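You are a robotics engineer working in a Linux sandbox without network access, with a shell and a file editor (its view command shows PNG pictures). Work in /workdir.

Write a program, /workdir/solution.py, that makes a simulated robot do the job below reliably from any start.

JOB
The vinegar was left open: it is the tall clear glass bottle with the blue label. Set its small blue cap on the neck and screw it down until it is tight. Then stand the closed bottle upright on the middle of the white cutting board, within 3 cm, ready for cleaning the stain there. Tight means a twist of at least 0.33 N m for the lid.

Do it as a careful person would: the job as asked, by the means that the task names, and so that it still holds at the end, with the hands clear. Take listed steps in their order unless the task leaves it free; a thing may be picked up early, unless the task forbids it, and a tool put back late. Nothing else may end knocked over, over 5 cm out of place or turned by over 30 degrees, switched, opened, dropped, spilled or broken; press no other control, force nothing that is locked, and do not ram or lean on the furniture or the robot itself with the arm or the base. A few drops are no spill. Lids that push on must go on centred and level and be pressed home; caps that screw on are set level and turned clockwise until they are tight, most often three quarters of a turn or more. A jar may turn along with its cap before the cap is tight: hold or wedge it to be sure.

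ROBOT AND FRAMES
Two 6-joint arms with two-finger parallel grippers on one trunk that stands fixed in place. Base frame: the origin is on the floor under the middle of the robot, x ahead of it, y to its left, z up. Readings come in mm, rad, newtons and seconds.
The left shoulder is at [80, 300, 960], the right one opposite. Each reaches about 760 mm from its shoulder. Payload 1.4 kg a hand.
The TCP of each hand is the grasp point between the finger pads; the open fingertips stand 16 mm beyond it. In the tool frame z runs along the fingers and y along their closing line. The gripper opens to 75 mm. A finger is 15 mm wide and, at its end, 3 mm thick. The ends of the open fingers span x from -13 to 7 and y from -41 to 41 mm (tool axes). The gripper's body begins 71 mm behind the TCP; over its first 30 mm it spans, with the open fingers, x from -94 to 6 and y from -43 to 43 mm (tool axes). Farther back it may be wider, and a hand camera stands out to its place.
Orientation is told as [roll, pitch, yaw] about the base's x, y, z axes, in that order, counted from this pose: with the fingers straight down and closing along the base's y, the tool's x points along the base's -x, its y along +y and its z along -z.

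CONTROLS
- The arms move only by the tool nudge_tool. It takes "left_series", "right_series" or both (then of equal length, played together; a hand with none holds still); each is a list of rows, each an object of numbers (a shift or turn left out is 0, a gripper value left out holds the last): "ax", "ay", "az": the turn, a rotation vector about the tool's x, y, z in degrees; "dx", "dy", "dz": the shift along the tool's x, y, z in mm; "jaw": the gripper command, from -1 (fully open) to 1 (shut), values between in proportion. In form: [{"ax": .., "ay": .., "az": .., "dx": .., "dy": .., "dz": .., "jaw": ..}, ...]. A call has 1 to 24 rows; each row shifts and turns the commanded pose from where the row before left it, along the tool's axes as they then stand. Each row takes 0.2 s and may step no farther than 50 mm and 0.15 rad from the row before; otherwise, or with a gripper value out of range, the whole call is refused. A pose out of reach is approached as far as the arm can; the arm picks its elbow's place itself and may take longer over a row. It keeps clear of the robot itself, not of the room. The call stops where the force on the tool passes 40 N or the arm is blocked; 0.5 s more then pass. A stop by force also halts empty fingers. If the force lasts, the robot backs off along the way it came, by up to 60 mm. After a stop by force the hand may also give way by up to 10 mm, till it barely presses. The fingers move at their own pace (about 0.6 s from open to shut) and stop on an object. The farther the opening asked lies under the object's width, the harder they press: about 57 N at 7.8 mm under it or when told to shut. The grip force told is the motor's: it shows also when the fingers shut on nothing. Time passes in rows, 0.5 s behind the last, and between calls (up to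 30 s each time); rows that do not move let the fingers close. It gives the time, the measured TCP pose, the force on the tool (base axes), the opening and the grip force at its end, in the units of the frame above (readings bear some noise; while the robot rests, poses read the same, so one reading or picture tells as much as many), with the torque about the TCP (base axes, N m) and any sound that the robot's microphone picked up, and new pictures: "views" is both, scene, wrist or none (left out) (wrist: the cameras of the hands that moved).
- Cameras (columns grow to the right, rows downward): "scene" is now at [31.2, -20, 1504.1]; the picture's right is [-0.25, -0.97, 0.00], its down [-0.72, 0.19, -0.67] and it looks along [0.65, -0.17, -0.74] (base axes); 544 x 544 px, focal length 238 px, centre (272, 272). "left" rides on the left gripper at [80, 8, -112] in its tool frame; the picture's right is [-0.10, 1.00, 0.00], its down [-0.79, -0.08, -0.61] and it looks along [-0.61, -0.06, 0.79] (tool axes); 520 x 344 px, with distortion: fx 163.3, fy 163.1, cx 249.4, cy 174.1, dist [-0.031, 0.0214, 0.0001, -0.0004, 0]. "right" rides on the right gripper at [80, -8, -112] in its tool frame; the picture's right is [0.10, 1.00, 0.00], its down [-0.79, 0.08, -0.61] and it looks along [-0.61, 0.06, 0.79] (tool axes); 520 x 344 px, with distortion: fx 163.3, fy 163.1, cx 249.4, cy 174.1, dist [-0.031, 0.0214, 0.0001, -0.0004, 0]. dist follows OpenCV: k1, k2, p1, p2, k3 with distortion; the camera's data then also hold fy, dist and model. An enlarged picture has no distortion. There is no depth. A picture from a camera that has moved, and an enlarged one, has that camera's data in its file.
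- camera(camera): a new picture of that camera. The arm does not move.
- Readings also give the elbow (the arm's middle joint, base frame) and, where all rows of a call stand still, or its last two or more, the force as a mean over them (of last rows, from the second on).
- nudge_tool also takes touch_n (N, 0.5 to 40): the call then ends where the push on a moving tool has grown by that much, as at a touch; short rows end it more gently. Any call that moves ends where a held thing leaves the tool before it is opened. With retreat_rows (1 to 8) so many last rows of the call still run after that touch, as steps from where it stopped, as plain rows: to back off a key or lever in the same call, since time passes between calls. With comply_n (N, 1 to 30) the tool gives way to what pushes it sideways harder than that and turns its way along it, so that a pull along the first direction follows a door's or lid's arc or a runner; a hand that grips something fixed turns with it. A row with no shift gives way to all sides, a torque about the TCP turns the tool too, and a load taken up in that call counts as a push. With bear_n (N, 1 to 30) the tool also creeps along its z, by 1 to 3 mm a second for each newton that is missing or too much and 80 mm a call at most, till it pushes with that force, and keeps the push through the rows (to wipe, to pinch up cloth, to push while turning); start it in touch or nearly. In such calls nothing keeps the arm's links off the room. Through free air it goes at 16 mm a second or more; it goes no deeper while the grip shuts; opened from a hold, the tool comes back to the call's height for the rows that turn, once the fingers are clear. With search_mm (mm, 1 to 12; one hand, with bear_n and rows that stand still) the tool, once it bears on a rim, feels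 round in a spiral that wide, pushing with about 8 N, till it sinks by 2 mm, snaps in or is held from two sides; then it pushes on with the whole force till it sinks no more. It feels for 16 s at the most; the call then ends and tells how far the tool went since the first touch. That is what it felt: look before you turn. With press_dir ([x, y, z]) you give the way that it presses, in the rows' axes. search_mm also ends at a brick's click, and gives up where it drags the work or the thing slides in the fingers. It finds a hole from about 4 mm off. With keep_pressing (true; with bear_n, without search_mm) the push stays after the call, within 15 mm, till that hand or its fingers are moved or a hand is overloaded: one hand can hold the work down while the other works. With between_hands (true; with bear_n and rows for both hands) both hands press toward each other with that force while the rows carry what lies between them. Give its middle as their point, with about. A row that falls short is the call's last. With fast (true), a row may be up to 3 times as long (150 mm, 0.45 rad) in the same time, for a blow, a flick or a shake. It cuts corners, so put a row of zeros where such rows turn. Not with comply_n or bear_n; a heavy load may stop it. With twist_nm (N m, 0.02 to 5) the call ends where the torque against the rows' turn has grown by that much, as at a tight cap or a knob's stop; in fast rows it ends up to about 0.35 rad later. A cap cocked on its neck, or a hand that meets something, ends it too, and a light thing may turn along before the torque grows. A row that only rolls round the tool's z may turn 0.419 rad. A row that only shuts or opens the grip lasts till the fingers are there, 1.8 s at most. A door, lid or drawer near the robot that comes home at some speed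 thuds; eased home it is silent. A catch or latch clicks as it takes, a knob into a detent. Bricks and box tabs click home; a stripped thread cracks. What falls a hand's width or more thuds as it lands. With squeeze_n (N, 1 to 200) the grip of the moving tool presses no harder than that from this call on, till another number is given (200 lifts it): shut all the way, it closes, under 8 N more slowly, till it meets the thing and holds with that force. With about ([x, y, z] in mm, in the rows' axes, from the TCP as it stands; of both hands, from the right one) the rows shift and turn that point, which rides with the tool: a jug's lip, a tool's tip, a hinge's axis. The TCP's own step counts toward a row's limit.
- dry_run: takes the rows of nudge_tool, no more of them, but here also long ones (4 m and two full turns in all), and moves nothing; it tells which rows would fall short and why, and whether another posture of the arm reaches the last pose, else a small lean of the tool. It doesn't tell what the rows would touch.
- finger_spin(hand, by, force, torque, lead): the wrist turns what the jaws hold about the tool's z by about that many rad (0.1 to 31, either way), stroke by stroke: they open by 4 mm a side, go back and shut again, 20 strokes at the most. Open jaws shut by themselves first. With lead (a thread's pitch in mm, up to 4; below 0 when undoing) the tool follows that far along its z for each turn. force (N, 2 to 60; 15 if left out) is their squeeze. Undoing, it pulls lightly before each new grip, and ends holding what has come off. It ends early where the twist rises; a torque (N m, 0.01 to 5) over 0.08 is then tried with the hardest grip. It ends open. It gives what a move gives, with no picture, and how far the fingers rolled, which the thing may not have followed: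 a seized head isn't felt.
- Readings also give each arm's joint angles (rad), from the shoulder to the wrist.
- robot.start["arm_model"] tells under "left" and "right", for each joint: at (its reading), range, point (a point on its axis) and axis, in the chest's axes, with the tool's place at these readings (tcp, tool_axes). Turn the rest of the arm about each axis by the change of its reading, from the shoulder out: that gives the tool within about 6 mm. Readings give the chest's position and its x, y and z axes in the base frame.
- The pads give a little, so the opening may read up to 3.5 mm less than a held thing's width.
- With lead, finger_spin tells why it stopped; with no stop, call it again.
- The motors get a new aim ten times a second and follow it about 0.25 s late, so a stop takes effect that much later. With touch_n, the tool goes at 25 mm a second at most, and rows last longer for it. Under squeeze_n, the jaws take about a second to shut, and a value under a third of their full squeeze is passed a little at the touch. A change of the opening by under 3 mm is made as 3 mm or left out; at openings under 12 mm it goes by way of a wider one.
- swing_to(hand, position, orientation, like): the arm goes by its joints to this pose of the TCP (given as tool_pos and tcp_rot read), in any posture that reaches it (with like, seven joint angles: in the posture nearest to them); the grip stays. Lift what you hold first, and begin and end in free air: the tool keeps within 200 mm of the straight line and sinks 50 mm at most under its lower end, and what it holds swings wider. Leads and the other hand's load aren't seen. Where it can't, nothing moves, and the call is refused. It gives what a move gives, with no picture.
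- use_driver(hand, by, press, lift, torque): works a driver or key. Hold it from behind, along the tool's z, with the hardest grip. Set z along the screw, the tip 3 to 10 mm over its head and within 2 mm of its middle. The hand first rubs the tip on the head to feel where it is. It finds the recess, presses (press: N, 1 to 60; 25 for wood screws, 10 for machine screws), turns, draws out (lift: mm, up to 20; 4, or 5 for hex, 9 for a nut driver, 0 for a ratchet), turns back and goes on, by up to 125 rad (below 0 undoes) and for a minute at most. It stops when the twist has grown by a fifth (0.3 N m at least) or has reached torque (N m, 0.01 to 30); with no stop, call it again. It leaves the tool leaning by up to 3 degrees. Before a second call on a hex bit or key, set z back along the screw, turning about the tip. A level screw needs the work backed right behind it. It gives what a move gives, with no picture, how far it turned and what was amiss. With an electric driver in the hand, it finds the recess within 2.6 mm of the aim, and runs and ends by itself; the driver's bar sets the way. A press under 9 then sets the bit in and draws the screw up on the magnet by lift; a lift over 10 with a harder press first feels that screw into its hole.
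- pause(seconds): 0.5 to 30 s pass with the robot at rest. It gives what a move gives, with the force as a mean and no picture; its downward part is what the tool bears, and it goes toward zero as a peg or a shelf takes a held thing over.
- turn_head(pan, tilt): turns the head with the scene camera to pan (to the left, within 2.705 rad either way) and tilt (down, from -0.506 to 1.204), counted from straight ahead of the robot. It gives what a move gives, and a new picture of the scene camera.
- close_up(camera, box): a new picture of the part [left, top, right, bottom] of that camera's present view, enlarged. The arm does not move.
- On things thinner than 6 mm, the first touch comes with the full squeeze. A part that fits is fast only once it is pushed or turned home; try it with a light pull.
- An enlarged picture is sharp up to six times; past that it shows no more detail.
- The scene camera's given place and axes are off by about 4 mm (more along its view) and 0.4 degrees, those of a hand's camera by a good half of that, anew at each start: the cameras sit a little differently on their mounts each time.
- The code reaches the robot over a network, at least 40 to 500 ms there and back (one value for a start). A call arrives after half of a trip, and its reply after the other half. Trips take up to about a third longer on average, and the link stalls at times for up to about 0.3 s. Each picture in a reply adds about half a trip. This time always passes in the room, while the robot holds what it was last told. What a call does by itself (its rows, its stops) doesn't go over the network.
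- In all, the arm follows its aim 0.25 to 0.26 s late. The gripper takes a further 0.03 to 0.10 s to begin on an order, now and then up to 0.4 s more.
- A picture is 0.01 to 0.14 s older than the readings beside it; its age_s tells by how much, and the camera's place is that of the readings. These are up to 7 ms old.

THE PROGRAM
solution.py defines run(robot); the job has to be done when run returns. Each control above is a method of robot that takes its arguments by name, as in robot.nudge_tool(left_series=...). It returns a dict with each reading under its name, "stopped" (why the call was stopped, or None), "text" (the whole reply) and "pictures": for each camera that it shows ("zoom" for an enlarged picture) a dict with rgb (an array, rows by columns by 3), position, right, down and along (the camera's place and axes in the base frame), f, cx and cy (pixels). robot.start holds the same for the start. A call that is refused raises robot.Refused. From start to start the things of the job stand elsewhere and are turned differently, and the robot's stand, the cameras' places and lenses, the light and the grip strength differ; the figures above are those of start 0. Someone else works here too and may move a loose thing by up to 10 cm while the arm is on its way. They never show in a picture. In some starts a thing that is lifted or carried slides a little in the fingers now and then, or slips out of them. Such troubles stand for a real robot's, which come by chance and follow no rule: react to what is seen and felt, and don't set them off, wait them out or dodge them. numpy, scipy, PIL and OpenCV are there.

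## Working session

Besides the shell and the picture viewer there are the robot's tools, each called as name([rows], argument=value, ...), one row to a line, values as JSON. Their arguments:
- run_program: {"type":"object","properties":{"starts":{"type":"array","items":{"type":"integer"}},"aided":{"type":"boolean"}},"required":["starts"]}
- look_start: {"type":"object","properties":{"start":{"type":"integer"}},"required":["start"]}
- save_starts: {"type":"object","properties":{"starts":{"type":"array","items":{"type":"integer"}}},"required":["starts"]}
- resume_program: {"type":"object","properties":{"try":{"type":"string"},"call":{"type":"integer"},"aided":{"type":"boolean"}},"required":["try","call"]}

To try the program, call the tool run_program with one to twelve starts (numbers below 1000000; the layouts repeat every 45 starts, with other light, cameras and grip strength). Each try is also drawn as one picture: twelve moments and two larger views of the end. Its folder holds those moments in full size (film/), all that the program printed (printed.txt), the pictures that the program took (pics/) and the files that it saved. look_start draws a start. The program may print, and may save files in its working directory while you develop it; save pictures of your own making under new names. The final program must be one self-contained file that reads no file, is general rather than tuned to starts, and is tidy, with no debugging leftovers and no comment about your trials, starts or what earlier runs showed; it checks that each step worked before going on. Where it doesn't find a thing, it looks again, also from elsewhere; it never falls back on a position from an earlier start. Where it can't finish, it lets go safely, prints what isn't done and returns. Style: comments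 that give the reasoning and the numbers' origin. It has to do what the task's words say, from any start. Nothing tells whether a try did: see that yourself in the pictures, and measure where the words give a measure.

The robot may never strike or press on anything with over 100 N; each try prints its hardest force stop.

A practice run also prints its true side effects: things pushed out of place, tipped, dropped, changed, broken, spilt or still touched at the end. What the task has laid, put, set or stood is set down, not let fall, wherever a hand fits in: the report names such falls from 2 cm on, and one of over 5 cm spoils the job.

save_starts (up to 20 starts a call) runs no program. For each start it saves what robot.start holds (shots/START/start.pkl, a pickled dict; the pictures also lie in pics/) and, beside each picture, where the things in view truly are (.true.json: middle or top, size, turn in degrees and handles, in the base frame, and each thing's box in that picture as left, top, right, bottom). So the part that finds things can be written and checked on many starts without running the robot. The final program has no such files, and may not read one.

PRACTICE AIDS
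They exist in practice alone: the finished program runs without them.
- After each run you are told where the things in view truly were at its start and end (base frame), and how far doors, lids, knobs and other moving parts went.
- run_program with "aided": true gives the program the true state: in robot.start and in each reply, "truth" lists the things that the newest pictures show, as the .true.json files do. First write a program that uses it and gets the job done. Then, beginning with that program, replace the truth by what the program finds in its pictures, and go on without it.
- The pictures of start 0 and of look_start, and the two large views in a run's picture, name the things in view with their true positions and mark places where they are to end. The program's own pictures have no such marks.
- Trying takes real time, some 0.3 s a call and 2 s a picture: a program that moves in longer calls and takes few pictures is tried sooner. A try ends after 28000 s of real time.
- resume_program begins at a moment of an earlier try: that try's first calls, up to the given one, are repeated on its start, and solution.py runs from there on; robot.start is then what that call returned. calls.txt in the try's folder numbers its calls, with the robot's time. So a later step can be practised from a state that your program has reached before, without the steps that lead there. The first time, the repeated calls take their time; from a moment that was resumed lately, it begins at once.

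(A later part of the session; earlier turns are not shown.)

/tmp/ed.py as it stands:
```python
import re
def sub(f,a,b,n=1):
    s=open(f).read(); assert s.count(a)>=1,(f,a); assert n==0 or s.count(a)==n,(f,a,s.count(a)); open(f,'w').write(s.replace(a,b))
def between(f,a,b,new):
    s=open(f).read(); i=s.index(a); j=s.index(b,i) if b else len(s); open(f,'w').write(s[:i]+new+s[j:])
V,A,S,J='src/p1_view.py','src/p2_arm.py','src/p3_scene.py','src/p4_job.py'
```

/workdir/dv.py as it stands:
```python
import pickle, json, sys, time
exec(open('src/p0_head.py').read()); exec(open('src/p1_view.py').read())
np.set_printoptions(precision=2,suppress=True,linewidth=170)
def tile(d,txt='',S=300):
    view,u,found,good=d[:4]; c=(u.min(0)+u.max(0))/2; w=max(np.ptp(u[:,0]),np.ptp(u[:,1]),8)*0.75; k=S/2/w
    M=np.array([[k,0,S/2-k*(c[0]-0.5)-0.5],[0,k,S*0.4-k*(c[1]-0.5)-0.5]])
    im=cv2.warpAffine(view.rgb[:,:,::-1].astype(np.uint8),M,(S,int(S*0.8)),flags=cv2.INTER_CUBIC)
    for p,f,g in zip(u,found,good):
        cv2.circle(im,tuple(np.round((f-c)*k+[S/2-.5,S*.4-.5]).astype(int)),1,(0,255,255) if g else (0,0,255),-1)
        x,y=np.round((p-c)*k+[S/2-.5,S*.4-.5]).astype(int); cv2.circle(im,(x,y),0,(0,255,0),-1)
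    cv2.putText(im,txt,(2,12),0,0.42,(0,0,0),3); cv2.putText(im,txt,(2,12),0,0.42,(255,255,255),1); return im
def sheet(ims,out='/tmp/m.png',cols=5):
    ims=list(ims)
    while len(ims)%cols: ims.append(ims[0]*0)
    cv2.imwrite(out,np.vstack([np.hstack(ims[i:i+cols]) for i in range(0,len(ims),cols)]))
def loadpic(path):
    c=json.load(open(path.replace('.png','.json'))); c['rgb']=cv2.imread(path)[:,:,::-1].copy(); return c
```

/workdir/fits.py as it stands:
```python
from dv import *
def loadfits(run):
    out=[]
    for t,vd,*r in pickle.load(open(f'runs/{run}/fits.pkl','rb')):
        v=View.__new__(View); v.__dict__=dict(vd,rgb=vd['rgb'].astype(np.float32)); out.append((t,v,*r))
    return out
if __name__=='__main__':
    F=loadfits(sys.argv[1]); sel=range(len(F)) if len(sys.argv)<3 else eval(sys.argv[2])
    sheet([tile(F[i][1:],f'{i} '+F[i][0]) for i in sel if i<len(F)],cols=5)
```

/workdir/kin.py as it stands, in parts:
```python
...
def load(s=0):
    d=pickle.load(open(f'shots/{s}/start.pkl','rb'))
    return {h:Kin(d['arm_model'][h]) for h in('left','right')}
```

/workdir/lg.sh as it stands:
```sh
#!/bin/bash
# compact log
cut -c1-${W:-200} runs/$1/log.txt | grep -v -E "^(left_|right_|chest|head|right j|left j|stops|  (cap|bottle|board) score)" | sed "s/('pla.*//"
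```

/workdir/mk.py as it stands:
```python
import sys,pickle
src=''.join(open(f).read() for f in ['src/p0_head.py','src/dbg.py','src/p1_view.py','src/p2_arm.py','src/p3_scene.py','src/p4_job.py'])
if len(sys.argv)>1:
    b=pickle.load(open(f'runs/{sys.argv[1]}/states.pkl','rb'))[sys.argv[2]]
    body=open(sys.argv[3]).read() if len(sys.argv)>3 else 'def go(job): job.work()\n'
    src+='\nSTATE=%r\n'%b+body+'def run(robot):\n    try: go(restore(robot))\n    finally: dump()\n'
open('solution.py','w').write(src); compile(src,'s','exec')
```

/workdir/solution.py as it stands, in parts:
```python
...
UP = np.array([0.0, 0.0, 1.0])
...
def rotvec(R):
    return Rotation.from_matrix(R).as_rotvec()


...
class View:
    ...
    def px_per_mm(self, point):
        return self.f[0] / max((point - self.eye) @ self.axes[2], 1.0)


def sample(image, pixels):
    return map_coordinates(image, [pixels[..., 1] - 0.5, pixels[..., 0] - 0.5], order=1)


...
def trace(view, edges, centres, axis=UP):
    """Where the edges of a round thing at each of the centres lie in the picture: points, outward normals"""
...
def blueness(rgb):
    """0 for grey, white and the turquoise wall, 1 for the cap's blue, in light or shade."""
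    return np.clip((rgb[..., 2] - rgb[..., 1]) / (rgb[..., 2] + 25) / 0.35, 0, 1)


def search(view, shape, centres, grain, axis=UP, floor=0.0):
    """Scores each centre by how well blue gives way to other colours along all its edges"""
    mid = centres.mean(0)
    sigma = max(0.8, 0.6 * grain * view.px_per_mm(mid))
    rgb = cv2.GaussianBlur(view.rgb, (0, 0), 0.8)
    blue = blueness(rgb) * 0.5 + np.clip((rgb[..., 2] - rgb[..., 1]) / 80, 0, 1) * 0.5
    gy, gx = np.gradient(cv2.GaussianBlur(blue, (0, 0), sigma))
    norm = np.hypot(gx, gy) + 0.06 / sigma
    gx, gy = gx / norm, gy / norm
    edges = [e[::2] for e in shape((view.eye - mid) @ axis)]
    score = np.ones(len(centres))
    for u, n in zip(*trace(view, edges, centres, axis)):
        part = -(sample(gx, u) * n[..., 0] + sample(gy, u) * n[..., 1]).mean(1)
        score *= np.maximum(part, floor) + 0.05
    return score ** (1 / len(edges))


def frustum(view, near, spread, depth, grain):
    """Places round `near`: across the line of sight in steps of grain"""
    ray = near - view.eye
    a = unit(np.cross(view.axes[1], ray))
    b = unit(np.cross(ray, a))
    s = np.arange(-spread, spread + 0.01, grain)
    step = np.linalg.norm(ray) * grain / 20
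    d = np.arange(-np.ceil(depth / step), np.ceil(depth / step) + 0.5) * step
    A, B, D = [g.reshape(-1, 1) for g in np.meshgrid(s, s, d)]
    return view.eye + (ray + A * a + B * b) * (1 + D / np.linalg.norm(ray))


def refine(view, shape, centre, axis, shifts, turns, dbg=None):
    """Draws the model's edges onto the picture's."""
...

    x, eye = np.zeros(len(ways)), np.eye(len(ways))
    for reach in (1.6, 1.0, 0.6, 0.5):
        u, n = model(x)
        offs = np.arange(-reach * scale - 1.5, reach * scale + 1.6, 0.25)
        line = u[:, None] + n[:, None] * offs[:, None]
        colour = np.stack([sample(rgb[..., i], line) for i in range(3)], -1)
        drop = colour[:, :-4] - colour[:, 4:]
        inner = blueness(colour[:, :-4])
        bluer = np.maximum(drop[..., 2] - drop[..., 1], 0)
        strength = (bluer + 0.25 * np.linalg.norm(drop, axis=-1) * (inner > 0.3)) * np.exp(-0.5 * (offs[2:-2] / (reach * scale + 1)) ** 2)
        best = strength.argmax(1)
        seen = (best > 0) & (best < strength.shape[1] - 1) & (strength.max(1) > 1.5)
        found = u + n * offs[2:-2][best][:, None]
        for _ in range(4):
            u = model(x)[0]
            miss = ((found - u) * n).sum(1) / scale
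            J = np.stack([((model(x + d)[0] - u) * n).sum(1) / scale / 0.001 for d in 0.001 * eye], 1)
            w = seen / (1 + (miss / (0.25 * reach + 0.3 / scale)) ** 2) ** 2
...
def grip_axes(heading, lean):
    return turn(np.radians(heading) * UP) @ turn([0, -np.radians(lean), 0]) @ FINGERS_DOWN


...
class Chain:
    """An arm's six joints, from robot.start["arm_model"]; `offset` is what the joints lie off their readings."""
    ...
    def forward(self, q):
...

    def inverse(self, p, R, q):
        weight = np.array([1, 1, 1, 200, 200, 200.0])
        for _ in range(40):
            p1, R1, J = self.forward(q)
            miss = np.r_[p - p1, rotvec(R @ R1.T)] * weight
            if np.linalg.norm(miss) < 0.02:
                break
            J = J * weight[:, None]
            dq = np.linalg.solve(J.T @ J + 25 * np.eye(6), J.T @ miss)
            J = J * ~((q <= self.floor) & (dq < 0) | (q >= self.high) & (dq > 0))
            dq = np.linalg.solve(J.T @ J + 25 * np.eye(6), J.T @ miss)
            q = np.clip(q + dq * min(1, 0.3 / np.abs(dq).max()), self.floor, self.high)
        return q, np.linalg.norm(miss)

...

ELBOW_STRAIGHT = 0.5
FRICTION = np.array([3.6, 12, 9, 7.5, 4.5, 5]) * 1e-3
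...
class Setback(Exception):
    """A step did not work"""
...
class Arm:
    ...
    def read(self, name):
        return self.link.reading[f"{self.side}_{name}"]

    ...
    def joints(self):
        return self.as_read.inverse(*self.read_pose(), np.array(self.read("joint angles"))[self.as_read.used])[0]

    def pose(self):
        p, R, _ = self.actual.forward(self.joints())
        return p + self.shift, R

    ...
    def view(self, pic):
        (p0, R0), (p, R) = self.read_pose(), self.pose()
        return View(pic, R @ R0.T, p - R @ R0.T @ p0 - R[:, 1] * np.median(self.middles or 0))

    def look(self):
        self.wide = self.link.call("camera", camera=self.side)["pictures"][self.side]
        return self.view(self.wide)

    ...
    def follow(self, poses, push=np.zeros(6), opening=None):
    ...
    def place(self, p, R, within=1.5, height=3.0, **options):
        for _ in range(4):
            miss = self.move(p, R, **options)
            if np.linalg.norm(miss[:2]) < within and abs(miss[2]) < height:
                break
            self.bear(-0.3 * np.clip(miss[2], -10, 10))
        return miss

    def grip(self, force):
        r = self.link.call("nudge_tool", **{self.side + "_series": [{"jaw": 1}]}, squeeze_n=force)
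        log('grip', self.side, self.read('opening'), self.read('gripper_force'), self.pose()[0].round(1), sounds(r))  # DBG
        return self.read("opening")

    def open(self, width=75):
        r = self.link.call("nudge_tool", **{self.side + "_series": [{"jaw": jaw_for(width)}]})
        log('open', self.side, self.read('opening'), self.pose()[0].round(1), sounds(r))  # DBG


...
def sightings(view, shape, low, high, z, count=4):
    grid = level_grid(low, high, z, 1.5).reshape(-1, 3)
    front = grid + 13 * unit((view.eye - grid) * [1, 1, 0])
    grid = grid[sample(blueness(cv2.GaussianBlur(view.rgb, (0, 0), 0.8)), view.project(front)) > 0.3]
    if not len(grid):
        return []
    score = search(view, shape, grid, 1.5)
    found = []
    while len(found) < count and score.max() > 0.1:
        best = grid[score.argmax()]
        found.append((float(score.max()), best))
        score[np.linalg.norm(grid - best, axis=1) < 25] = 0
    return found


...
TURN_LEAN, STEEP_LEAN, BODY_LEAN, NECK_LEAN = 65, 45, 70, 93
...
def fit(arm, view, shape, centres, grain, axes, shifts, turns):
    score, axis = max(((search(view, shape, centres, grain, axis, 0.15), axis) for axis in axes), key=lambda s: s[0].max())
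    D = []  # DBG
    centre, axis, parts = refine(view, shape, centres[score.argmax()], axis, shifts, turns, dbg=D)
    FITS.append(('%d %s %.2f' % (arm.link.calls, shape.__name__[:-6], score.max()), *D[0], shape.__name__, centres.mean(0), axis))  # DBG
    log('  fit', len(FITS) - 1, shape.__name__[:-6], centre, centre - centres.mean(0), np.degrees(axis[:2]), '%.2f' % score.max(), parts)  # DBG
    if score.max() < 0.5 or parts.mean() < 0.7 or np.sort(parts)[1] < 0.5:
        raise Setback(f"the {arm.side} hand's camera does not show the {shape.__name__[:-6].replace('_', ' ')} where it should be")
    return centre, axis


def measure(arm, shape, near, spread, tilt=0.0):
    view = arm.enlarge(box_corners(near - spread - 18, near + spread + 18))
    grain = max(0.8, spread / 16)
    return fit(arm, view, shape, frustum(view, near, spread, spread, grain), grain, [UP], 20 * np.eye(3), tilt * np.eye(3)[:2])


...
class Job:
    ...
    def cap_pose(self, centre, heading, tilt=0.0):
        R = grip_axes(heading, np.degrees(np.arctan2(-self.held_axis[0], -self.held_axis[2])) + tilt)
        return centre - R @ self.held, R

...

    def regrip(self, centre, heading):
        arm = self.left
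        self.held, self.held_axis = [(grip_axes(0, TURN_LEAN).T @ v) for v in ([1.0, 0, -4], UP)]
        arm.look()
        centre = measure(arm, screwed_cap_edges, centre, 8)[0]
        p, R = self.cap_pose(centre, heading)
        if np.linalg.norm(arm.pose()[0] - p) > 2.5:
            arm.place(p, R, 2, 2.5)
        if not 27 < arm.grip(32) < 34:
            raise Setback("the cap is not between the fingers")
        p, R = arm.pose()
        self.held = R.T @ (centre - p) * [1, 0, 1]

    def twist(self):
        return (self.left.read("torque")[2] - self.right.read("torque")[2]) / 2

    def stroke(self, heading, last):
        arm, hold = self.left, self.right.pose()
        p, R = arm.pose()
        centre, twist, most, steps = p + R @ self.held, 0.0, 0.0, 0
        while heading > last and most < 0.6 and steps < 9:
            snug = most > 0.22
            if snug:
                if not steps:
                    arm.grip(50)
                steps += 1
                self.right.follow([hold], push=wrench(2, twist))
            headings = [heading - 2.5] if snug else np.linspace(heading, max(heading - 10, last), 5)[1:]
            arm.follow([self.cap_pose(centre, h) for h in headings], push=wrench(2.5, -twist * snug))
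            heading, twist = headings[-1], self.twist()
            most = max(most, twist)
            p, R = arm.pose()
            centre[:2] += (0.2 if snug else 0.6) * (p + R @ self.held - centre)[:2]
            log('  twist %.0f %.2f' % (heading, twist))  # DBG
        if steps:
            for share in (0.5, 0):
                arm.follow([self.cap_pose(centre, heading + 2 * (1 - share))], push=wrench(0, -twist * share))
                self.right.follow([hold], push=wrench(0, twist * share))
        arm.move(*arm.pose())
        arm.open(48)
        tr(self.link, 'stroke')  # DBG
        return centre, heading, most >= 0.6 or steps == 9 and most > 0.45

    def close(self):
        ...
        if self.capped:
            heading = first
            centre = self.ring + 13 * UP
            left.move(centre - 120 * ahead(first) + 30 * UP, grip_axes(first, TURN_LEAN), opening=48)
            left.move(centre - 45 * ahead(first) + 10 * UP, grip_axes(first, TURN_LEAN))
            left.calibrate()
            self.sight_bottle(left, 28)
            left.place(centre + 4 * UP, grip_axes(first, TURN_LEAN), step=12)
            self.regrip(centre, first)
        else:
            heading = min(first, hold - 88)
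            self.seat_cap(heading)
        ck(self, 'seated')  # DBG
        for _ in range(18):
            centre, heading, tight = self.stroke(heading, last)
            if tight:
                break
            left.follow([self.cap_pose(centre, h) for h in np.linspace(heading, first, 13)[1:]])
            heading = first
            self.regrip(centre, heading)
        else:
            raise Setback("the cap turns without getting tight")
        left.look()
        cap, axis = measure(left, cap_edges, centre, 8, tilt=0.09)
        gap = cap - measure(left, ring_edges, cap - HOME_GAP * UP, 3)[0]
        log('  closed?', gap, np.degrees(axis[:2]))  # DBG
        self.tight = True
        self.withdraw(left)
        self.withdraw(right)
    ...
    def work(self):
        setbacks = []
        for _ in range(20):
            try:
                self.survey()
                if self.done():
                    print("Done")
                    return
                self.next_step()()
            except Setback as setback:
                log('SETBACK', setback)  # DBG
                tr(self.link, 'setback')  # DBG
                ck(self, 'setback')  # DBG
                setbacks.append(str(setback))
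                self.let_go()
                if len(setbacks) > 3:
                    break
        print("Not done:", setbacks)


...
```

```bash
cd /workdir; ./lg.sh 030_start8 | sed -n '/CK deliver/,$p' | grep -v -E "^cal|  fit" | cut -c1-150 | head -75; echo; ./lg.sh 030_start12 | sed -n '/CK fetch/,/CK setback/p' | head -24| cut -c1-150
```

```text
== CK deliver call 213
214 270s r [505. -13. 986.] h45 l70 e [-1.   0.7 -2.2] a [-0.1  0.4 -0.1] ld 0.0 Fz -0.5 Tz -0.05 o 75.1   
217 272s r [544.  26. 987.] h45 l70 e [-0.8  0.7 -0.8] a [-0.3  0.   0. ] ld 0.0 Fz -1.0 Tz 0.03 o 75.1   
220 274s r [559.  42. 936.] h46 l69 e [-1.6  0.9 -2. ] a [-0.3  0.5  0.3] ld 0.0 Fz 0.4 Tz 0.04 o 75.1   
221 276s r [560.  40. 938.] h45 l70 e [ 0.2 -0.5  0. ] a [ 0.   0.2 -0.2] ld 0.1 Fz -0.7 Tz 0.04 o 75.1   
222 278s r [601.  83. 939.] h45 l70 e [-1.4 -0.4  0.8] a [-0.2 -0.   0.2] ld 0.1 Fz 0.6 Tz 0.06 o 75.1   
grip right 64.7 59.8 [601.1  83.1 938.9] 
224 281s r [601.  83. 939.] h45 l70 e [ 0.1 -0.1  0.4] a [-0. -0.  0.] ld 0.1 Fz 0.6 Tz 0.06 o 64.7   
   TRUE took bottle ('con', [589.0, 73.0, 966.0], -37.0, 0) ('lid', [589.0, 73.0, 1078.0], 6.0, 0) 
226 282s r [602.  82. 944.] h45 l69 e [  0.9  -1.3 -10.1] a [-0.3  0.5 -0.1] ld 6.0 Fz -9.2 Tz -0.04 o 64.7   
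227 283s r [600.  81. 945.] h45 l69 e [-1.4 -1.7 -9.1] a [-0.7  1.  -0.1] ld 6.5 Fz -11.8 Tz 0.04 o 64.7   
STOP time_s: 284.6
stopped (right hand): the held thing left the tool; the commanded pose is now the measured one
SETBACK the right hand was stopped: stopped (right hand): the held thing left the tool; the commanded pose is now the measured one
   TRUE setback ('con', [586.0, 70.0, 967.0], -36.0, 0) ('lid', [586.0, 70.0, 1078.0], 7.0, 0) 
== CK setback call 229
open right 75.1 [ 616.2   93.2 1053.5] 
231 287s r [ 617.   94. 1054.] h45 l85 e [0.3 0.4 0.6] a [ 0.1 -0.1  0. ] ld 0.1 Fz 0.3 Tz 0.0 o 75.1   
open left 75.1 [321.2 401.5 978.8] 
233 290s l [320. 400. 980.] h10 l36 e [ 0.5 -0.1  0.4] a [ 0.2 -0.7  0. ] ld 0.0 Fz 1.5 Tz 0.01 o 75.1   
open right 75.1 [ 616.5   93.6 1053.9] 
235 293s r [ 567.   44. 1060.] h45 l85 e [ 0.2 -0.4 -1.6] a [-0.2  0.4 -0.1] ld 0.1 Fz 0.6 Tz -0.07 o 75.1   
236 294s r [ 518.   -5. 1062.] h45 l85 e [ 0.7 -0.3  0.3] a [ 0.1  0.4 -0.2] ld 0.1 Fz -0.2 Tz -0.03 o 75.1   
237 300s r [ 268. -499.  978.] h-9 l35 e [-1.5  0.7 -2.2] a [0.4 0.2 0.1] ld 0.1 Fz -2.0 Tz 0.0 o 75.1   
SURVEY edge 516.0 board (array([ 615.3 , -249.07]), np.float64(-0.20943951023931956)) ring [ 598.   79. 1066.] capped True cap None
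   TRUE survey ('con', [586.0, 70.0, 966.0], -36.0, 0) ('lid', [586.0, 70.0, 1078.0], 7.0, 0) 
== CK deliver call 241
242 309s r [504. -18. 987.] h45 l70 e [ 1.5 -0.9 -0.7] a [-0.1  0.3 -0.2] ld 0.1 Fz -0.2 Tz -0.05 o 75.1   
245 311s r [543.  21. 988.] h45 l70 e [ 1.9 -0.8  0.3] a [-0.2  0.2  0. ] ld 0.1 Fz 0.7 Tz 0.07 o 75.1   
246 312s r [543.  22. 987.] h45 l70 e [ 1.  -0.7 -0.6] a [-0.  -0.   0.2] ld 0.0 Fz -0.6 Tz 0.03 o 75.1   
249 315s r [556.  37. 938.] h45 l70 e [-1.  -0.5  0.4] a [-0.3  0.1 -0. ] ld 0.0 Fz 0.9 Tz 0.07 o 75.1   
250 317s r [600.  80. 939.] h45 l70 e [ 0.8 -0.8  1.1] a [-0.  -0.1  0.3] ld 0.0 Fz -0.1 Tz 0.0 o 75.1   
grip right 64.1 59.9 [599.9  80.8 939.4] 
252 320s r [600.  80. 940.] h45 l70 e [ 0.3 -0.6  0.8] a [-0.   0.1 -0. ] ld 0.0 Fz -0.4 Tz -0.01 o 64.1   
   TRUE took bottle ('con', [586.0, 70.0, 967.0], -36.0, 0) ('lid', [586.0, 70.0, 1078.0], 7.0, 0) 
254 321s r [600.  78. 946.] h45 l69 e [-0.2 -1.8 -9.5] a [-0.6  1.  -0.1] ld 6.0 Fz -11.7 Tz -0.02 o 64.1   
255 322s r [600.  80. 949.] h45 l69 e [-0.2 -0.1 -5.9] a [-0.4  0.6  0.1] ld 6.5 Fz -10.3 Tz 0.01 o 64.1   
256 323s r [600.  79. 949.] h45 l69 e [-0.6 -1.5 -6. ] a [-0.5  0.6 -0.4] ld 6.8 Fz -7.8 Tz 0.07 o 64.1   
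257 324s r [601.  78. 952.] h45 l70 e [ 0.8 -1.8 -3.2] a [-0.4  0.2 -0.2] ld 7.1 Fz -8.4 Tz -0.08 o 64.1   
STOP time_s: 325.4
stopped (right hand): the held thing left the tool; the commanded pose is now the measured one
SETBACK the right hand was stopped: stopped (right hand): the held thing left the tool; the commanded pose is now the measured one
   TRUE setback ('con', [585.0, 68.0, 967.0], -30.0, 0) ('lid', [585.0, 68.0, 1078.0], 12.0, 0) 
== CK setback call 259
open right 75.1 [ 610.    87.3 1074.4] 
261 328s r [ 610.   87. 1074.] h45 l84 e [ 0.1 -0.2  0. ] a [ 0.  0. -0.] ld 0.0 Fz -1.0 Tz -0.01 o 75.1   
open left 75.1 [319.7 399.4 979.4] 
263 330s l [322. 401. 977.] h10 l35 e [ 1.6  1.3 -2.7] a [0.  0.1 0.2] ld 0.0 Fz -2.5 Tz 0.04 o 75.1   
open right 75.1 [ 610.1   87.2 1074.5] 
265 334s r [ 560.   38. 1080.] h45 l84 e [-0.2  0.3 -2.2] a [-0.   0.2 -0.2] ld 0.0 Fz 1.2 Tz -0.06 o 75.1   
266 335s r [ 509.  -11. 1083.] h45 l84 e [-1.6  0.4  0.7] a [ 0.1 -0.   0.1] ld 0.0 Fz 1.3 Tz -0.09 o 75.1   
267 341s r [ 269. -499.  976.] h-9 l35 e [-1.   1.2 -3.6] a [ 0.6  0.4 -0.1] ld 0.0 Fz -4.4 Tz -0.04 o 75.1   
SURVEY edge 516.0 board (array([ 615.3 , -249.07]), np.float64(-0.20943951023931956)) ring [ 596.5   76.  1066. ] capped True cap None
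   TRUE survey ('con', [585.0, 68.0, 966.0], -31.0, 0) ('lid', [585.0, 68.0, 1078.0], 12.0, 0) 
== CK deliver call 271
272 349s r [501. -19. 987.] h45 l70 e [-0.   0.2 -1.4] a [-0.1  0.2 -0.1] ld 0.0 Fz 0.3 Tz -0.05 o 75.1   
275 351s r [541.  21. 988.] h45 l70 e [ 0.9  1.3 -0.4] a [-0.1  0.   0. ] ld 0.0 Fz -1.7 Tz 0.05 o 75.1   
276 353s r [542.  18. 988.] h45 l70 e [ 2.  -1.2 -0.3] a [ 0.1 -0.2 -0.1] ld 0.1 Fz 0.6 Tz -0.03 o 75.1   
277 354s r [538.  19. 984.] h45 l69 e [-2.  -0.8 -4.2] a [-0.4  0.6  0.1] ld 0.1 Fz -1.4 Tz 0.04 o 75.1   
278 356s r [542.  19. 990.] h45 l70 e [2.1 0.  2.2] a [ 0.2 -0.5 -0.4] ld 0.2 Fz -0.4 Tz 0.02 o 75.1   
281 358s r [555.  35. 938.] h45 l70 e [-0.9  0.1  0.4] a [-0.1  0.1  0.2] ld 0.1 Fz 0.3 Tz 0.04 o 75.1   
282 360s r [598.  77. 940.] h45 l70 e [0.6 0.  2. ] a [ 0.2 -0.2  0.4] ld 0.1 Fz -0.2 Tz 0.07 o 75.1   
grip right 63.5 60.2 [597.9  78.3 939.7] 
284 364s r [598.  78. 940.] h45 l70 e [ 0.4 -0.4  0.5] a [ 0.  -0.1 -0. ] ld 0.1 Fz -0.7 Tz -0.02 o 63.5   
   TRUE took bottle ('con', [585.0, 68.0, 967.0], -31.0, 0) ('lid', [585.0, 68.0, 1078.0], 12.0, 0) 
286 365s r [598.  78. 945.] h45 l70 e [-0.1 -0.2 -9.8] a [-0.3  0.2 -0. ] ld 6.1 Fz -11.3 Tz 0.06 o 63.5   
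287 366s r [598.  77. 949.] h45 l69 e [-0.3 -0.6 -6.4] a [-0.5  0.7 -0. ] ld 6.6 Fz -9.1 Tz -0.02 o 63.5   
288 366s r [598.  77. 949.] h45 l70 e [-0.1 -0.9 -6.6] a [-0.3  0.4 -0. ] ld 6.9 Fz -7.3 Tz -0.01 o 63.5   
289 367s r [598.  78. 955.] h45 l70 e [-0.6 -0.1 -0.2] a [-0.2  0.2 -0.1] ld 7.3 Fz -11.2 Tz 0.03 o 63.5   
290 368s r [600.  76. 974.] h45 l70 e [ 1.7 -1.5 -1.1] a [-0.2  0.1 -0.1] ld 7.3 Fz -11.6 Tz -0.06 o 63.5   
   TRUE lifted ('con', [585.0, 68.0, 995.0], -31.0, 1) ('lid', [587.0, 69.0, 1107.0], 12.0, 1) 
292 369s r [601.  43. 976.] h42 l70 e [ 0.7 -2.1  0.3] a [ 0.1  0.1 -0.1] ld 7.3 Fz -7.4 Tz -0.02 o 63.5   
293 370s r [601.  11. 973.] h39 l70 e [-0.8 -1.4 -2.1] a [-0.3  0.5 -0. ] ld 7.3 Fz -7.9 Tz 0.04 o 63.5   
294 371s r [604. -22. 974.] h36 l70 e [ 0.  -1.9 -1. ] a [-0.1  0.4 -0.1] ld 7.4 Fz -7.7 Tz 0.03 o 63.5   
295 372s r [607. -54. 975.] h33 l70 e [ 0.9 -2.1 -0.5] a [-0.  -0.1 -0.2] ld 7.5 Fz -8.0 Tz 0.02 o 63.5   

== CK fetch [ 570.   28. 1066.] call 16
17 25s l [ 590.   85. 1046.] h-22 l93 e [-0.9 -0.7 -1.4] a [0.1 0.1 0.1] ld 0.0 Fz 0.1 Tz 0.0 o 75.0   
cal left [1.07 0.21 0.1 ] [-0.35 -0.09 -0.09 -1.61 -0.83 -1.88] mid -0.35 0.88
  fit 0 ring [ 719.39   35.5  1068.98] [ 3.39 -0.    2.98] [0. 0.] 0.69 [1. 1. 1. 1.]
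20 27s l [ 643.   65. 1047.] h-22 l93 e [ 0.7 -0.1 -0.4] a [0.1 0.2 0. ] ld 0.0 Fz 0.0 Tz 0.0 o 75.0   
  fit 1 ring [ 718.     36.44 1065.96] [ 2.    0.94 -0.04] [0. 0.] 0.68 [1. 1. 1. 1.]
23 28s l [ 662.   59. 1048.] h-22 l93 e [-0.3  1.6  1.1] a [ 0.2  0.  -0. ] ld 0.0 Fz -0.8 Tz 0.03 o 75.0   
24 30s l [ 661.   56. 1048.] h-22 l93 e [-0.9 -0.8  1.1] a [-0.1 -0.1 -0.2] ld -0.0 Fz 0.7 Tz -0.02 o 75.0   
25 32s l [ 718.   36. 1048.] h-22 l93 e [-0.1  0.9  1. ] a [0.  0.  0.2] ld -0.0 Fz -0.8 Tz 0.02 o 75.0   
grip left 27.6 53.1 [ 718.1   36.1 1048. ] 
27 35s l [ 718.   36. 1048.] h-22 l93 e [-0.2 -0.1  0.4] a [-0.1 -0.  -0. ] ld -0.0 Fz 0.5 Tz -0.02 o 27.6   
   TRUE took bottle ('con', [713.0, 36.0, 966.0], -173.0, 0) ('lid', [620.0, 130.0, 859.0], -90.0, 0) 
29 36s l [ 716.   36. 1119.] h-22 l100 e [-2.1 -0.  55.9] a [-2.8 -6.9 -0.1] ld 5.9 Fz -2.7 Tz -0.01 o 26.2   
SETBACK the bottle slipped from the fingers
   TRUE setback ('con', [713.0, 36.0, 966.0], -173.0, 0) ('lid', [620.0, 130.0, 859.0], -90.0, 0) 
== CK setback call 30
== CK fetch [ 570.   28. 1066.] call 42
43 56s l [ 590.   85. 1045.] h-22 l93 e [-0.7 -0.7 -2. ] a [-0.2  0.3 -0.3] ld -0.0 Fz 0.2 Tz 0.02 o 74.8   
cal left [0.29 0.47 0.18] [-0.45 -0.08 -0.08 -1.47 -0.86 -1.96] mid -0.50 0.87
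  fit 2 ring [ 714.6    35.51 1065.24] [-1.4   0.01 -0.76] [0. 0.] 0.61 [1. 1. 1. 1.]
46 58s l [ 642.   65. 1047.] h-22 l93 e [ 0.1 -0.2  0.1] a [ 0.  -0.  -0.1] ld -0.0 Fz -0.8 Tz 0.01 o 74.8   
  fit 3 ring [ 717.84   35.35 1066.69] [ 1.84 -0.15  0.69] [0. 0.] 0.70 [1. 1. 1. 1.]
49 60s l [ 663.   58. 1047.] h-22 l93 e [ 0.7  0.7 -0. ] a [ 0. -0. -0.] ld -0.0 Fz -0.7 Tz 0.05 o 74.8   
50 62s l [ 718.   33. 1047.] h-22 l93 e [ 0.3 -1.3  0.1] a [-0.1 -0.1 -0. ] ld -0.0 Fz -0.4 Tz 0.01 o 74.8   
```

```bash
cd /workdir; ./lg.sh 030_start1 | sed -n '/span/,/CK close call 67/p' | cut -c1-150 | head -45; echo;  ./lg.sh 030_start3 | sed -n '/CK seated call 100/,/CK setback/p' | tail -22 | cut -c1-150; cat > /tmp/f.py <<'E'
import sys; sys.path.insert(0,'.')
from fits import *
ims=[]
for a in sys.argv[1:]:
    run,sel=a.split(':'); F=loadfits(run)
    for i in eval('['+sel+']'): ims.append(tile(F[i][1:],f'{run} {i} '+F[i][0],S=400))
sheet(ims,cols=min(4,len(ims)))
E
```

```text
  span 80 15 -55
41 54s l [ 516.  183. 1116.] h-0 l65 e [-0.6  1.6 -0.1] a [-0.2 -0.1 -0.1] ld 0.0 Fz -3.2 Tz -0.07 o 30.8   
42 56s l [ 527.   35. 1120.] h-8 l72 e [ 0.3  0.2 -1.8] a [ 0.1  0.5 -0. ] ld 0.0 Fz -5.3 Tz -0.02 o 30.8   
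cal left [ 0.37 -0.02  0.28] [-0.34 -0.3  -0.3  -5.42  1.12  3.19] mid -1.05 0.80
  fit 4 ring [ 543.56   33.39 1067.31] [-1.44  0.89  1.31] [0. 0.] 0.75 [1.   1.   0.79 1.  ]
45 58s l [ 537.   33. 1103.] h-8 l72 e [-0.5 -0.5 -2.7] a [0.5 0.7 0.2] ld 0.0 Fz 0.1 Tz 0.06 o 30.8   
  fit 5 held_cap [ 540.4    31.96 1098.64] [-0.06 -0.66 -1.12] [-19.71   2.39] 0.64 [0.79 1.   0.57 1.  ]
  held [ 3.25 -0.67  4.75] [-0.79  0.   -0.62]
  fit 6 ring [ 545.45   34.98 1065.78] [ 0.45  2.48 -0.22] [0. 0.] 0.74 [1. 1. 1. 1.]
49 61s l [ 539.   33. 1104.] h-8 l60 e [ 0.4 -1.1 -1.2] a [0.3 0.1 0.1] ld 0.0 Fz -1.7 Tz 0.01 o 30.8   
50 62s l [ 539.   33. 1106.] h-8 l60 e [ 0.4 -1.3 -0.1] a [ 0.  0. -0.] ld 0.0 Fz 2.4 Tz 0.02 o 30.8   
51 64s l [ 539.   33. 1107.] h-8 l60 e [ 0.  -1.   1.1] a [ 0.   0.1 -0. ] ld 0.0 Fz 2.6 Tz 0.04 o 30.8   
   TRUE above ('con', [546.0, 32.0, 966.0], -79.0, 0) ('lid', [541.0, 31.0, 1102.0], -98.0, 5) 
53 66s l [ 539.   34. 1098.] h-8 l60 e [0.1 0.3 2. ] a [-0.1 -0.1 -0. ] ld 0.0 Fz 1.4 Tz 0.03 o 30.8   
54 69s l [ 544.   32. 1097.] h-8 l60 e [-2.4 -1.   3.6] a [ 0.3  0.1 -0.3] ld 0.0 Fz -1.0 Tz 0.06 o 30.8   
55 71s l [ 542.   35. 1063.] h-7 l48 e [ -1.1   1.5 -24.2] a [2.  3.2 0.2] ld 0.0 Fz 0.3 Tz 0.0 o 30.8 el 0.46  
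  fit 7 seated_cap [ 545.42   33.45 1064.42] [ 1.83 -0.74  7.19] [ 2.75 -1.91] 0.74 [0.71 1.   0.79 1.  ]
  held [-3.4  -0.96  1.39] [-0.78  0.   -0.63]
  fit 8 ring [ 541.61   34.21 1068.59] [-3.32  1.88  2.8 ] [0. 0.] 0.51 [0.57 1.   0.07 0.9 ]
SETBACK the left hand's camera does not show the ring where it should be
   TRUE setback ('con', [546.0, 32.0, 967.0], -80.0, 0) ('lid', [547.0, 32.0, 1082.0], -98.0, 8) 
== CK setback call 59
SETBACK in let_go the left hand cannot reach [ 542.   35. 1095.]
SETBACK in let_go the left hand cannot reach [ 542.   35. 1095.]
open right 74.5 [546.1  33.7 937.6] 
61 76s r [535. -35. 943.] h79 l70 e [ 0.7  0.4 -2.9] a [-0.5  0.2 -0.4] ld 0.0 Fz -0.3 Tz -0.07 o 74.5   
62 77s r [ 521. -105.  990.] h80 l70 e [-0.2 -0.7  0.2] a [-0.3  0.1 -0.2] ld 0.0 Fz -2.5 Tz -0.08 o 74.5   
63 83s r [ 270. -499.  979.] h-9 l34 e [-0.4  1.4 -1.4] a [ 0.6  0.6 -0.2] ld 0.0 Fz -3.2 Tz 0.05 o 74.5   
SURVEY edge 460.0 board (array([ 591.69, -197.68]), np.float64(-0.20943951023931956)) ring [ 545.    32.5 1066. ] capped False cap None
   TRUE survey ('con', [546.0, 32.0, 967.0], -80.0, 0) ('lid', [547.0, 32.0, 1082.0], -98.0, 7) 
== CK close call 67
  span 80 15 -55
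79 103s l [ 530.   41. 1134.] h-7 l60 e [27.1  3.  17.5] a [-2.9 -6.6  2.7] ld 0.0 Fz 0.6 Tz -0.02 o 30.8   
80 105s l [ 529.   35. 1115.] h-8 l59 e [ 1.3 -0.6 -0.8] a [ 0.   0.2 -0.1] ld 0.0 Fz 4.2 Tz 0.07 o 30.8   
cal left [0.18 0.12 0.23] [-0.38 -0.29 -0.29 -5.39  1.13  3.17] mid -0.95 0.44
  fit 11 ring [ 531.74   41.82 1066.31] [-13.26   9.32   0.31] [0. 0.] 0.62 [1. 1. 1. 1.]
83 107s l [ 539.   33. 1099.] h-8 l59 e [ 0.7 -1.6 -1.4] a [0.1 0.5 0.1] ld 0.0 Fz 5.8 Tz 0.01 o 30.8   
84 108s l [ 539.   34. 1098.] h-8 l59 e [ 0.8 -0.8 -2. ] a [0.2 0.3 0. ] ld 0.1 Fz 1.9 Tz 0.02 o 30.8   
  fit 12 held_cap [ 541.16   32.78 1093.65] [-0.7   0.52 -6.88] [-0.06 -0.11] 0.77 [1. 1. 1. 1.]
  held [ 2.89 -0.56  4.27] [-0.86  0.   -0.52]
  fit 13 ring [ 546.18   34.84 1065.67] [ 1.18  2.34 -0.33] [0. 0.] 0.61 [1. 1. 1. 1.]
88 111s l [ 540.   33. 1103.] h-8 l67 e [ 1.5 -1.1 -1.3] a [ 0.2  0.1 -0.1] ld 0.1 Fz 2.9 Tz 0.04 o 30.8   
89 112s l [ 540.   34. 1104.] h-8 l67 e [ 1.7  0.2 -0.5] a [ 0.1 -0.1  0.3] ld 0.1 Fz 2.1 Tz -0.02 o 30.8   
90 114s l [ 540.   34. 1103.] h-8 l67 e [ 1.2 -0.4 -1.7] a [ 0.   0.2 -0.1] ld 0.2 Fz 1.6 Tz 0.05 o 30.8   
91 116s l [ 539.   33. 1103.] h-8 l67 e [ 0.6 -0.7 -1.8] a [ 0.2  0.3 -0.1] ld 0.2 Fz -2.4 Tz -0.03 o 30.8   

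111 118s l [ 615.   78. 1083.] h-5 l65 e [-0.2 -0.4 -1. ] a [ 0.1 -0.  -0.1] ld 0.1 Fz 4.8 Tz -0.09 o 47.7   
grip left 30.7 28.2 [ 615.4   78.3 1081.2] 
113 121s l [ 616.   81. 1080.] h-14 l65 e [ 0.7  2.2 -1.2] a [ 0.1 -0.2  0.5] ld 0.1 Fz 3.7 Tz 0.07 o 30.7   
  twist -15 0.05
114 122s l [ 616.   82. 1080.] h-24 l65 e [ 0.4  2.3 -1.4] a [ 0.3 -0.2  0.5] ld 0.1 Fz -0.4 Tz 0.12 o 31.1   
  twist -25 0.11
115 124s l [ 617.   83. 1079.] h-35 l65 e [ 0.6  1.3 -2.4] a [ 0.5 -0.  -0.3] ld 0.1 Fz 0.1 Tz 0.08 o 31.1   
  twist -35 0.04
116 125s l [ 617.   83. 1079.] h-45 l65 e [ 0.8  1.  -2.3] a [ 0.4 -0.1  0.1] ld 0.1 Fz -0.7 Tz 0.1 o 31.1   
  twist -45 0.04
117 126s l [ 618.   84. 1079.] h-55 l65 e [ 0.7  0.9 -2.5] a [ 0.3 -0.3  0. ] ld 0.1 Fz 0.2 Tz 0.07 o 31.1   
  twist -55 0.06
118 128s l [ 618.   84. 1079.] h-60 l65 e [ 0.7  0.4 -2.4] a [ 0.5 -0.  -0. ] ld 0.1 Fz 0.5 Tz 0.11 o 31.1   
  twist -60 0.04
119 129s l [ 618.   84. 1080.] h-60 l65 e [ 0.  -0.2  1.4] a [ 0.1 -0.4 -0.3] ld 0.1 Fz -0.5 Tz 0.11 o 31.1   
open left 47.7 [ 618.2   82.9 1080.5] 
   TRUE stroke ('con', [616.0, 80.0, 967.0], -37.0, 0) ('lid', [616.0, 80.0, 1080.0], 156.0, 0) 
122 134s l [ 618.   83. 1082.] h-5 l65 e [-0.2 -0.1  0.9] a [-0.2 -0.2 -0.3] ld 0.1 Fz -4.6 Tz -0.12 o 47.7   
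  fit 12 screwed_cap [ 614.89   78.85 1079.03] [-3.74 -4.36 -1.16] [0. 0.] 0.60 [0.5  0.71 0.5 ]
SETBACK the left hand's camera does not show the screwed cap where it should be
   TRUE setback ('con', [616.0, 80.0, 966.0], -37.0, 0) ('lid', [616.0, 80.0, 1080.0], 156.0, 0) 
== CK setback call 125
```

```bash
cd /workdir; python3 /tmp/f.py 030_start1:5,7,8,12 030_start3:10,11,12,13
```

```text
(no output)
```

View /tmp/m.png

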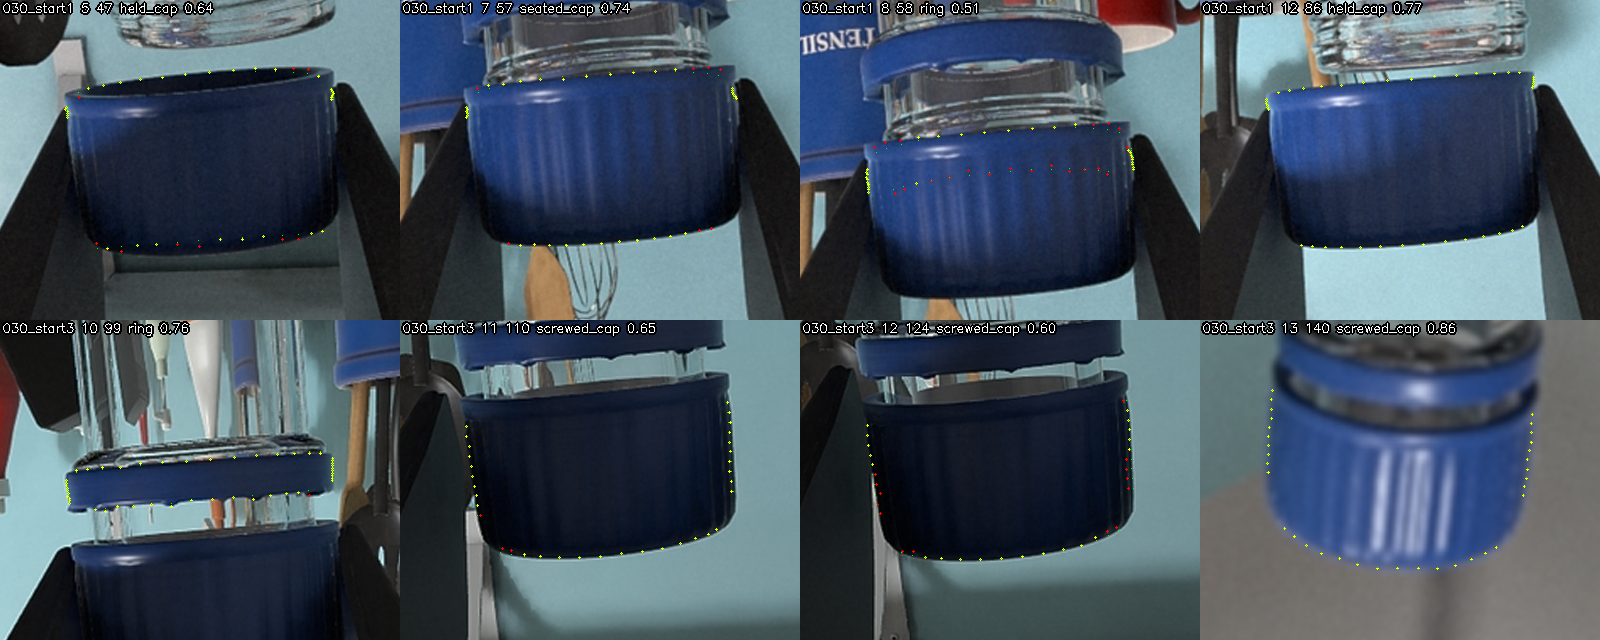

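```bash
cd /workdir; cat > /tmp/ik.py <<'E'
import os,pickle,sys
os.chdir('/tmp'); exec(open('/workdir/solution.py').read())
s=pickle.load(open('/workdir/shots/1/start.pkl','rb')); c=Chain(s,'left')
for el in (0.7,0.55,0.49,0.46,0.4,0.3):
    q=np.array([0.5,0.8,el,0.9,2.0,0.1]); p,R,_=c.forward(q)
    for q0 in (q,c.rest):
        q1,m=c.inverse(p,R,q0); print(el,q1,'miss %.1f'%m,c.forward(q1)[0]-p)
E
python3 /tmp/ik.py
cat > /tmp/e1.py <<'E'
exec(open('/tmp/ed.py').read())
between(A,'    def inverse(','ELBOW_STRAIGHT =','''    def inverse(self, p, R, q, low=None):
        low = self.floor if low is None else low
        weight = np.array([1, 1, 1, 200, 200, 200.0])
        for _ in range(40):
            p1, R1, J = self.forward(q)
            miss, J = np.r_[p - p1, rotvec(R @ R1.T)] * weight, J * weight[:, None]
            dq = np.linalg.solve(J.T @ J + 25 * np.eye(6), J.T @ miss)
            stopped = (q + dq < low) | (q + dq > self.high)
            if stopped.any():
                dq, free = (np.clip(q + dq, low, self.high) - q) * stopped, J * ~stopped
                dq += np.linalg.solve(free.T @ free + 25 * np.eye(6), free.T @ (miss - J @ dq))
            if np.abs(dq).max() < 3e-5:
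                break
            q = np.clip(q + dq * min(1, 0.3 / np.abs(dq).max()), low, self.high)
        return q, np.linalg.norm(miss)

    @property
    def floor(self):
        return np.maximum(self.low, [-9, -9, ELBOW_STRAIGHT, -9, -9, -9])


''')
sub(A,'ELBOW_STRAIGHT = 0.5','ELBOW_STRAIGHT = 0.45')
sub(A,'''[self.as_read.used])[0]''','''[self.as_read.used], self.as_read.low - 0.1)[0]''')
between(V,'def search(','def frustum','''def slopes(image, sigma):
    gy, gx = np.gradient(cv2.GaussianBlur(image, (0, 0), sigma))
    norm = np.hypot(gx, gy) + 0.06 / sigma
    return gx / norm, gy / norm


def search(view, shape, centres, grain, axes=(UP,), near=False):
    """Scores each centre by how well blue gives way to other colours along all its edges"""
    mid = centres.mean(0)
    sigma = max(0.8, 0.6 * grain * view.px_per_mm(mid))
    rgb = cv2.GaussianBlur(view.rgb, (0, 0), 0.8)
    maps = [slopes(blueness(rgb) * 0.5 + np.clip((rgb[..., 2] - rgb[..., 1]) / 80, 0, 1) * 0.5, sigma)]
    if near:
        maps.append(slopes(1 - np.sqrt(np.minimum(rgb.mean(2), 100) / 100), sigma))
    score = np.ones((len(axes), len(centres)))
    for row, axis in zip(score, axes):
        edges = [e[::2] for e in shape((view.eye - mid) @ axis)]
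        for u, n in zip(*trace(view, edges, centres, axis)):
            part = np.max([-(sample(gx, u) * n[..., 0] + sample(gy, u) * n[..., 1]) for gx, gy in maps], 0).mean(1)
            row *= (np.maximum(part, 0.15 * near) + 0.05) ** (1 / len(edges))
    return score


''')
sub(V,'''        inner = blueness(colour[:, :-4])
''','''        inside = (blueness(colour[:, :-4]) > 0.3) | (colour[:, :-4].mean(-1) < 50) & (drop.sum(-1) < 0)
''')
sub(V,'(inner > 0.3))','inside)')
sub(S,'score = search(view, shape, grid, 1.5)','score = search(view, shape, grid, 1.5)[0]')
between(J,'    score, axis = max(((search','    FITS.append','''    score = search(view, shape, centres, grain, axes, near=True)
    i, j = np.unravel_index(score.argmax(), score.shape)
    D = []  # DBG
    centre, axis, parts = refine(view, shape, centres[j], axes[i], shifts, turns, dbg=D)
''')
sub(J,'shape.__name__, centres.mean(0), axis))','shape.__name__, centres, grain, axes, shifts, turns, centre, axis, parts, score.max()))')
between(J,'    def regrip','    def twist','''    def regrip(self, centre, heading, since):
        arm = self.left
        self.held, self.held_axis = [(grip_axes(0, TURN_LEAN).T @ v) for v in ([1.0, 0, -4], UP)]
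        arm.follow([self.cap_pose(centre, h) for h in np.linspace(since, heading, 13)[1:]])
        arm.look()
        centre = measure(arm, screwed_cap_edges, centre, 8)[0]
        p, R = self.cap_pose(centre, heading)
        if np.linalg.norm(arm.pose()[0] - p) > 2.5:
            arm.place(p, R, 2, 2.5)
        if not 27 < arm.grip(32) < 34:
            raise Setback("the cap is not between the fingers")
        p, R = arm.pose()
        self.held = R.T @ (centre - p) * [1, 0, 1]

''')
sub(J,'self.regrip(centre, first)','self.regrip(centre, first, first)')
sub(J,'''            left.follow([self.cap_pose(centre, h) for h in np.linspace(heading, first, 13)[1:]])
            heading = first
            self.regrip(centre, heading)
''','''            self.regrip(centre, first, heading)
            heading = first
''')
sub(J,'''        centre, twist, most, steps = p + R @ self.held, 0.0, 0.0, 0
''','''        start = p + R @ self.held
        centre, twist, most, steps = start.copy(), 0.0, 0.0, 0
''')
sub(J,'return centre, heading, most >= 0.6','return (centre + start) / 2, heading, most >= 0.6')
sub(J,'if len(setbacks) > 3:','if len(setbacks) > 7:')
sub(J,'for _ in range(20):\n            try:','for _ in range(24):\n            try:')
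E
python3 /tmp/e1.py; python3 mk.py; python3 /tmp/ik.py
```

```text
0.7 [0.5 0.8 0.7 0.9 2.  0.1] miss 0.0 [0. 0. 0.]
0.7 [0.5 0.8 0.7 0.9 2.  0.1] miss 0.0 [-0.01  0.01 -0.01]
0.55 [0.5  0.8  0.55 0.9  2.   0.1 ] miss 0.0 [0. 0. 0.]
0.55 [0.5  0.8  0.55 0.9  2.   0.1 ] miss 0.0 [-0.01  0.   -0.  ]
0.49 [0.5  0.8  0.49 0.9  2.   0.1 ] miss 0.0 [0. 0. 0.]
0.49 [0.5  0.8  0.5  0.89 2.   0.1 ] miss 0.2 [-0.09  0.05 -0.08]
0.46 [0.5  0.8  0.46 0.9  2.   0.1 ] miss 0.0 [0. 0. 0.]
0.46 [0.5  0.78 0.5  0.88 2.   0.1 ] miss 0.8 [-0.33  0.2  -0.3 ]
0.4 [0.5 0.8 0.4 0.9 2.  0.1] miss 0.0 [0. 0. 0.]
0.4 [0.5  0.75 0.5  0.84 2.   0.1 ] miss 1.7 [-0.7   0.42 -0.68]
0.3 [0.5 0.8 0.3 0.9 2.  0.1] miss 0.0 [0. 0. 0.]
0.3 [0.5  0.7  0.5  0.79 2.   0.1 ] miss 2.6 [-1.05  0.62 -1.11]
0.7 [0.5 0.8 0.7 0.9 2.  0.1] miss 0.0 [0. 0. 0.]
0.7 [0.5 0.8 0.7 0.9 2.  0.1] miss 0.0 [-0.  0. -0.]
0.55 [0.5  0.8  0.55 0.9  2.   0.1 ] miss 0.0 [0. 0. 0.]
0.55 [0.5  0.8  0.55 0.9  2.   0.1 ] miss 0.0 [-0.  0. -0.]
0.49 [0.5  0.8  0.49 0.9  2.   0.1 ] miss 0.0 [0. 0. 0.]
0.49 [0.5  0.8  0.49 0.9  2.   0.1 ] miss 0.0 [-0.  0. -0.]
0.46 [0.5  0.8  0.46 0.9  2.   0.1 ] miss 0.0 [0. 0. 0.]
0.46 [0.5  0.8  0.46 0.9  2.   0.1 ] miss 0.0 [-0.  0. -0.]
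0.4 [0.5  0.78 0.45 0.87 2.   0.1 ] miss 0.7 [-0.31  0.19 -0.3 ]
0.4 [0.5  0.78 0.45 0.87 2.   0.1 ] miss 0.7 [-0.31  0.19 -0.3 ]
0.3 [0.5  0.73 0.45 0.82 2.   0.1 ] miss 1.6 [-0.66  0.39 -0.7 ]
0.3 [0.5  0.73 0.45 0.82 2.   0.1 ] miss 1.6 [-0.66  0.39 -0.7 ]
```

```bash
cd /workdir; cat > /tmp/ik.py <<'E'
import os,pickle,sys
os.chdir('/tmp'); exec(open(sys.argv[1]).read())
s=pickle.load(open('/workdir/shots/1/start.pkl','rb')); c=Chain(s,'left')
M=pickle.load(open('/workdir/runs/030_start1/moves.pkl','rb'))
for m in M:
    if 53<=m['call']<=56: print(m['call'],m['goal'],m['cmd'],m['q'])
rng=np.random.default_rng(0); bad=0
m=[m for m in M if m['call']==55][0]
for i in range(200):
    q=m['goal'].copy(); q[2]=rng.uniform(0.35,0.55); p,R,_=c.forward(q); p=p+rng.normal(0,2,3)
    q1,miss=c.inverse(p,R,q); bad+=miss>10
print('bad',bad)
E
python3 /tmp/ik.py /workdir/runs/030_start1/solution.py; python3 /tmp/ik.py /workdir/solution.py | tail -1
```

```text
53 [0.57 0.54 0.99 0.72 1.91 0.17] [0.56 0.53 1.   0.73 1.91 0.17] [0.57 0.54 0.98 0.72 1.91 0.17]
54 [0.56 0.57 0.94 0.73 1.91 0.16] [0.56 0.6  0.94 0.76 1.9  0.16] [0.57 0.57 0.92 0.75 1.91 0.16]
55 [0.55 0.79 0.5  1.09 1.86 0.2 ] [0.54 0.81 0.5  1.13 1.85 0.21] [0.55 0.82 0.5  1.13 1.87 0.2 ]
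bad 0
bad 0
```

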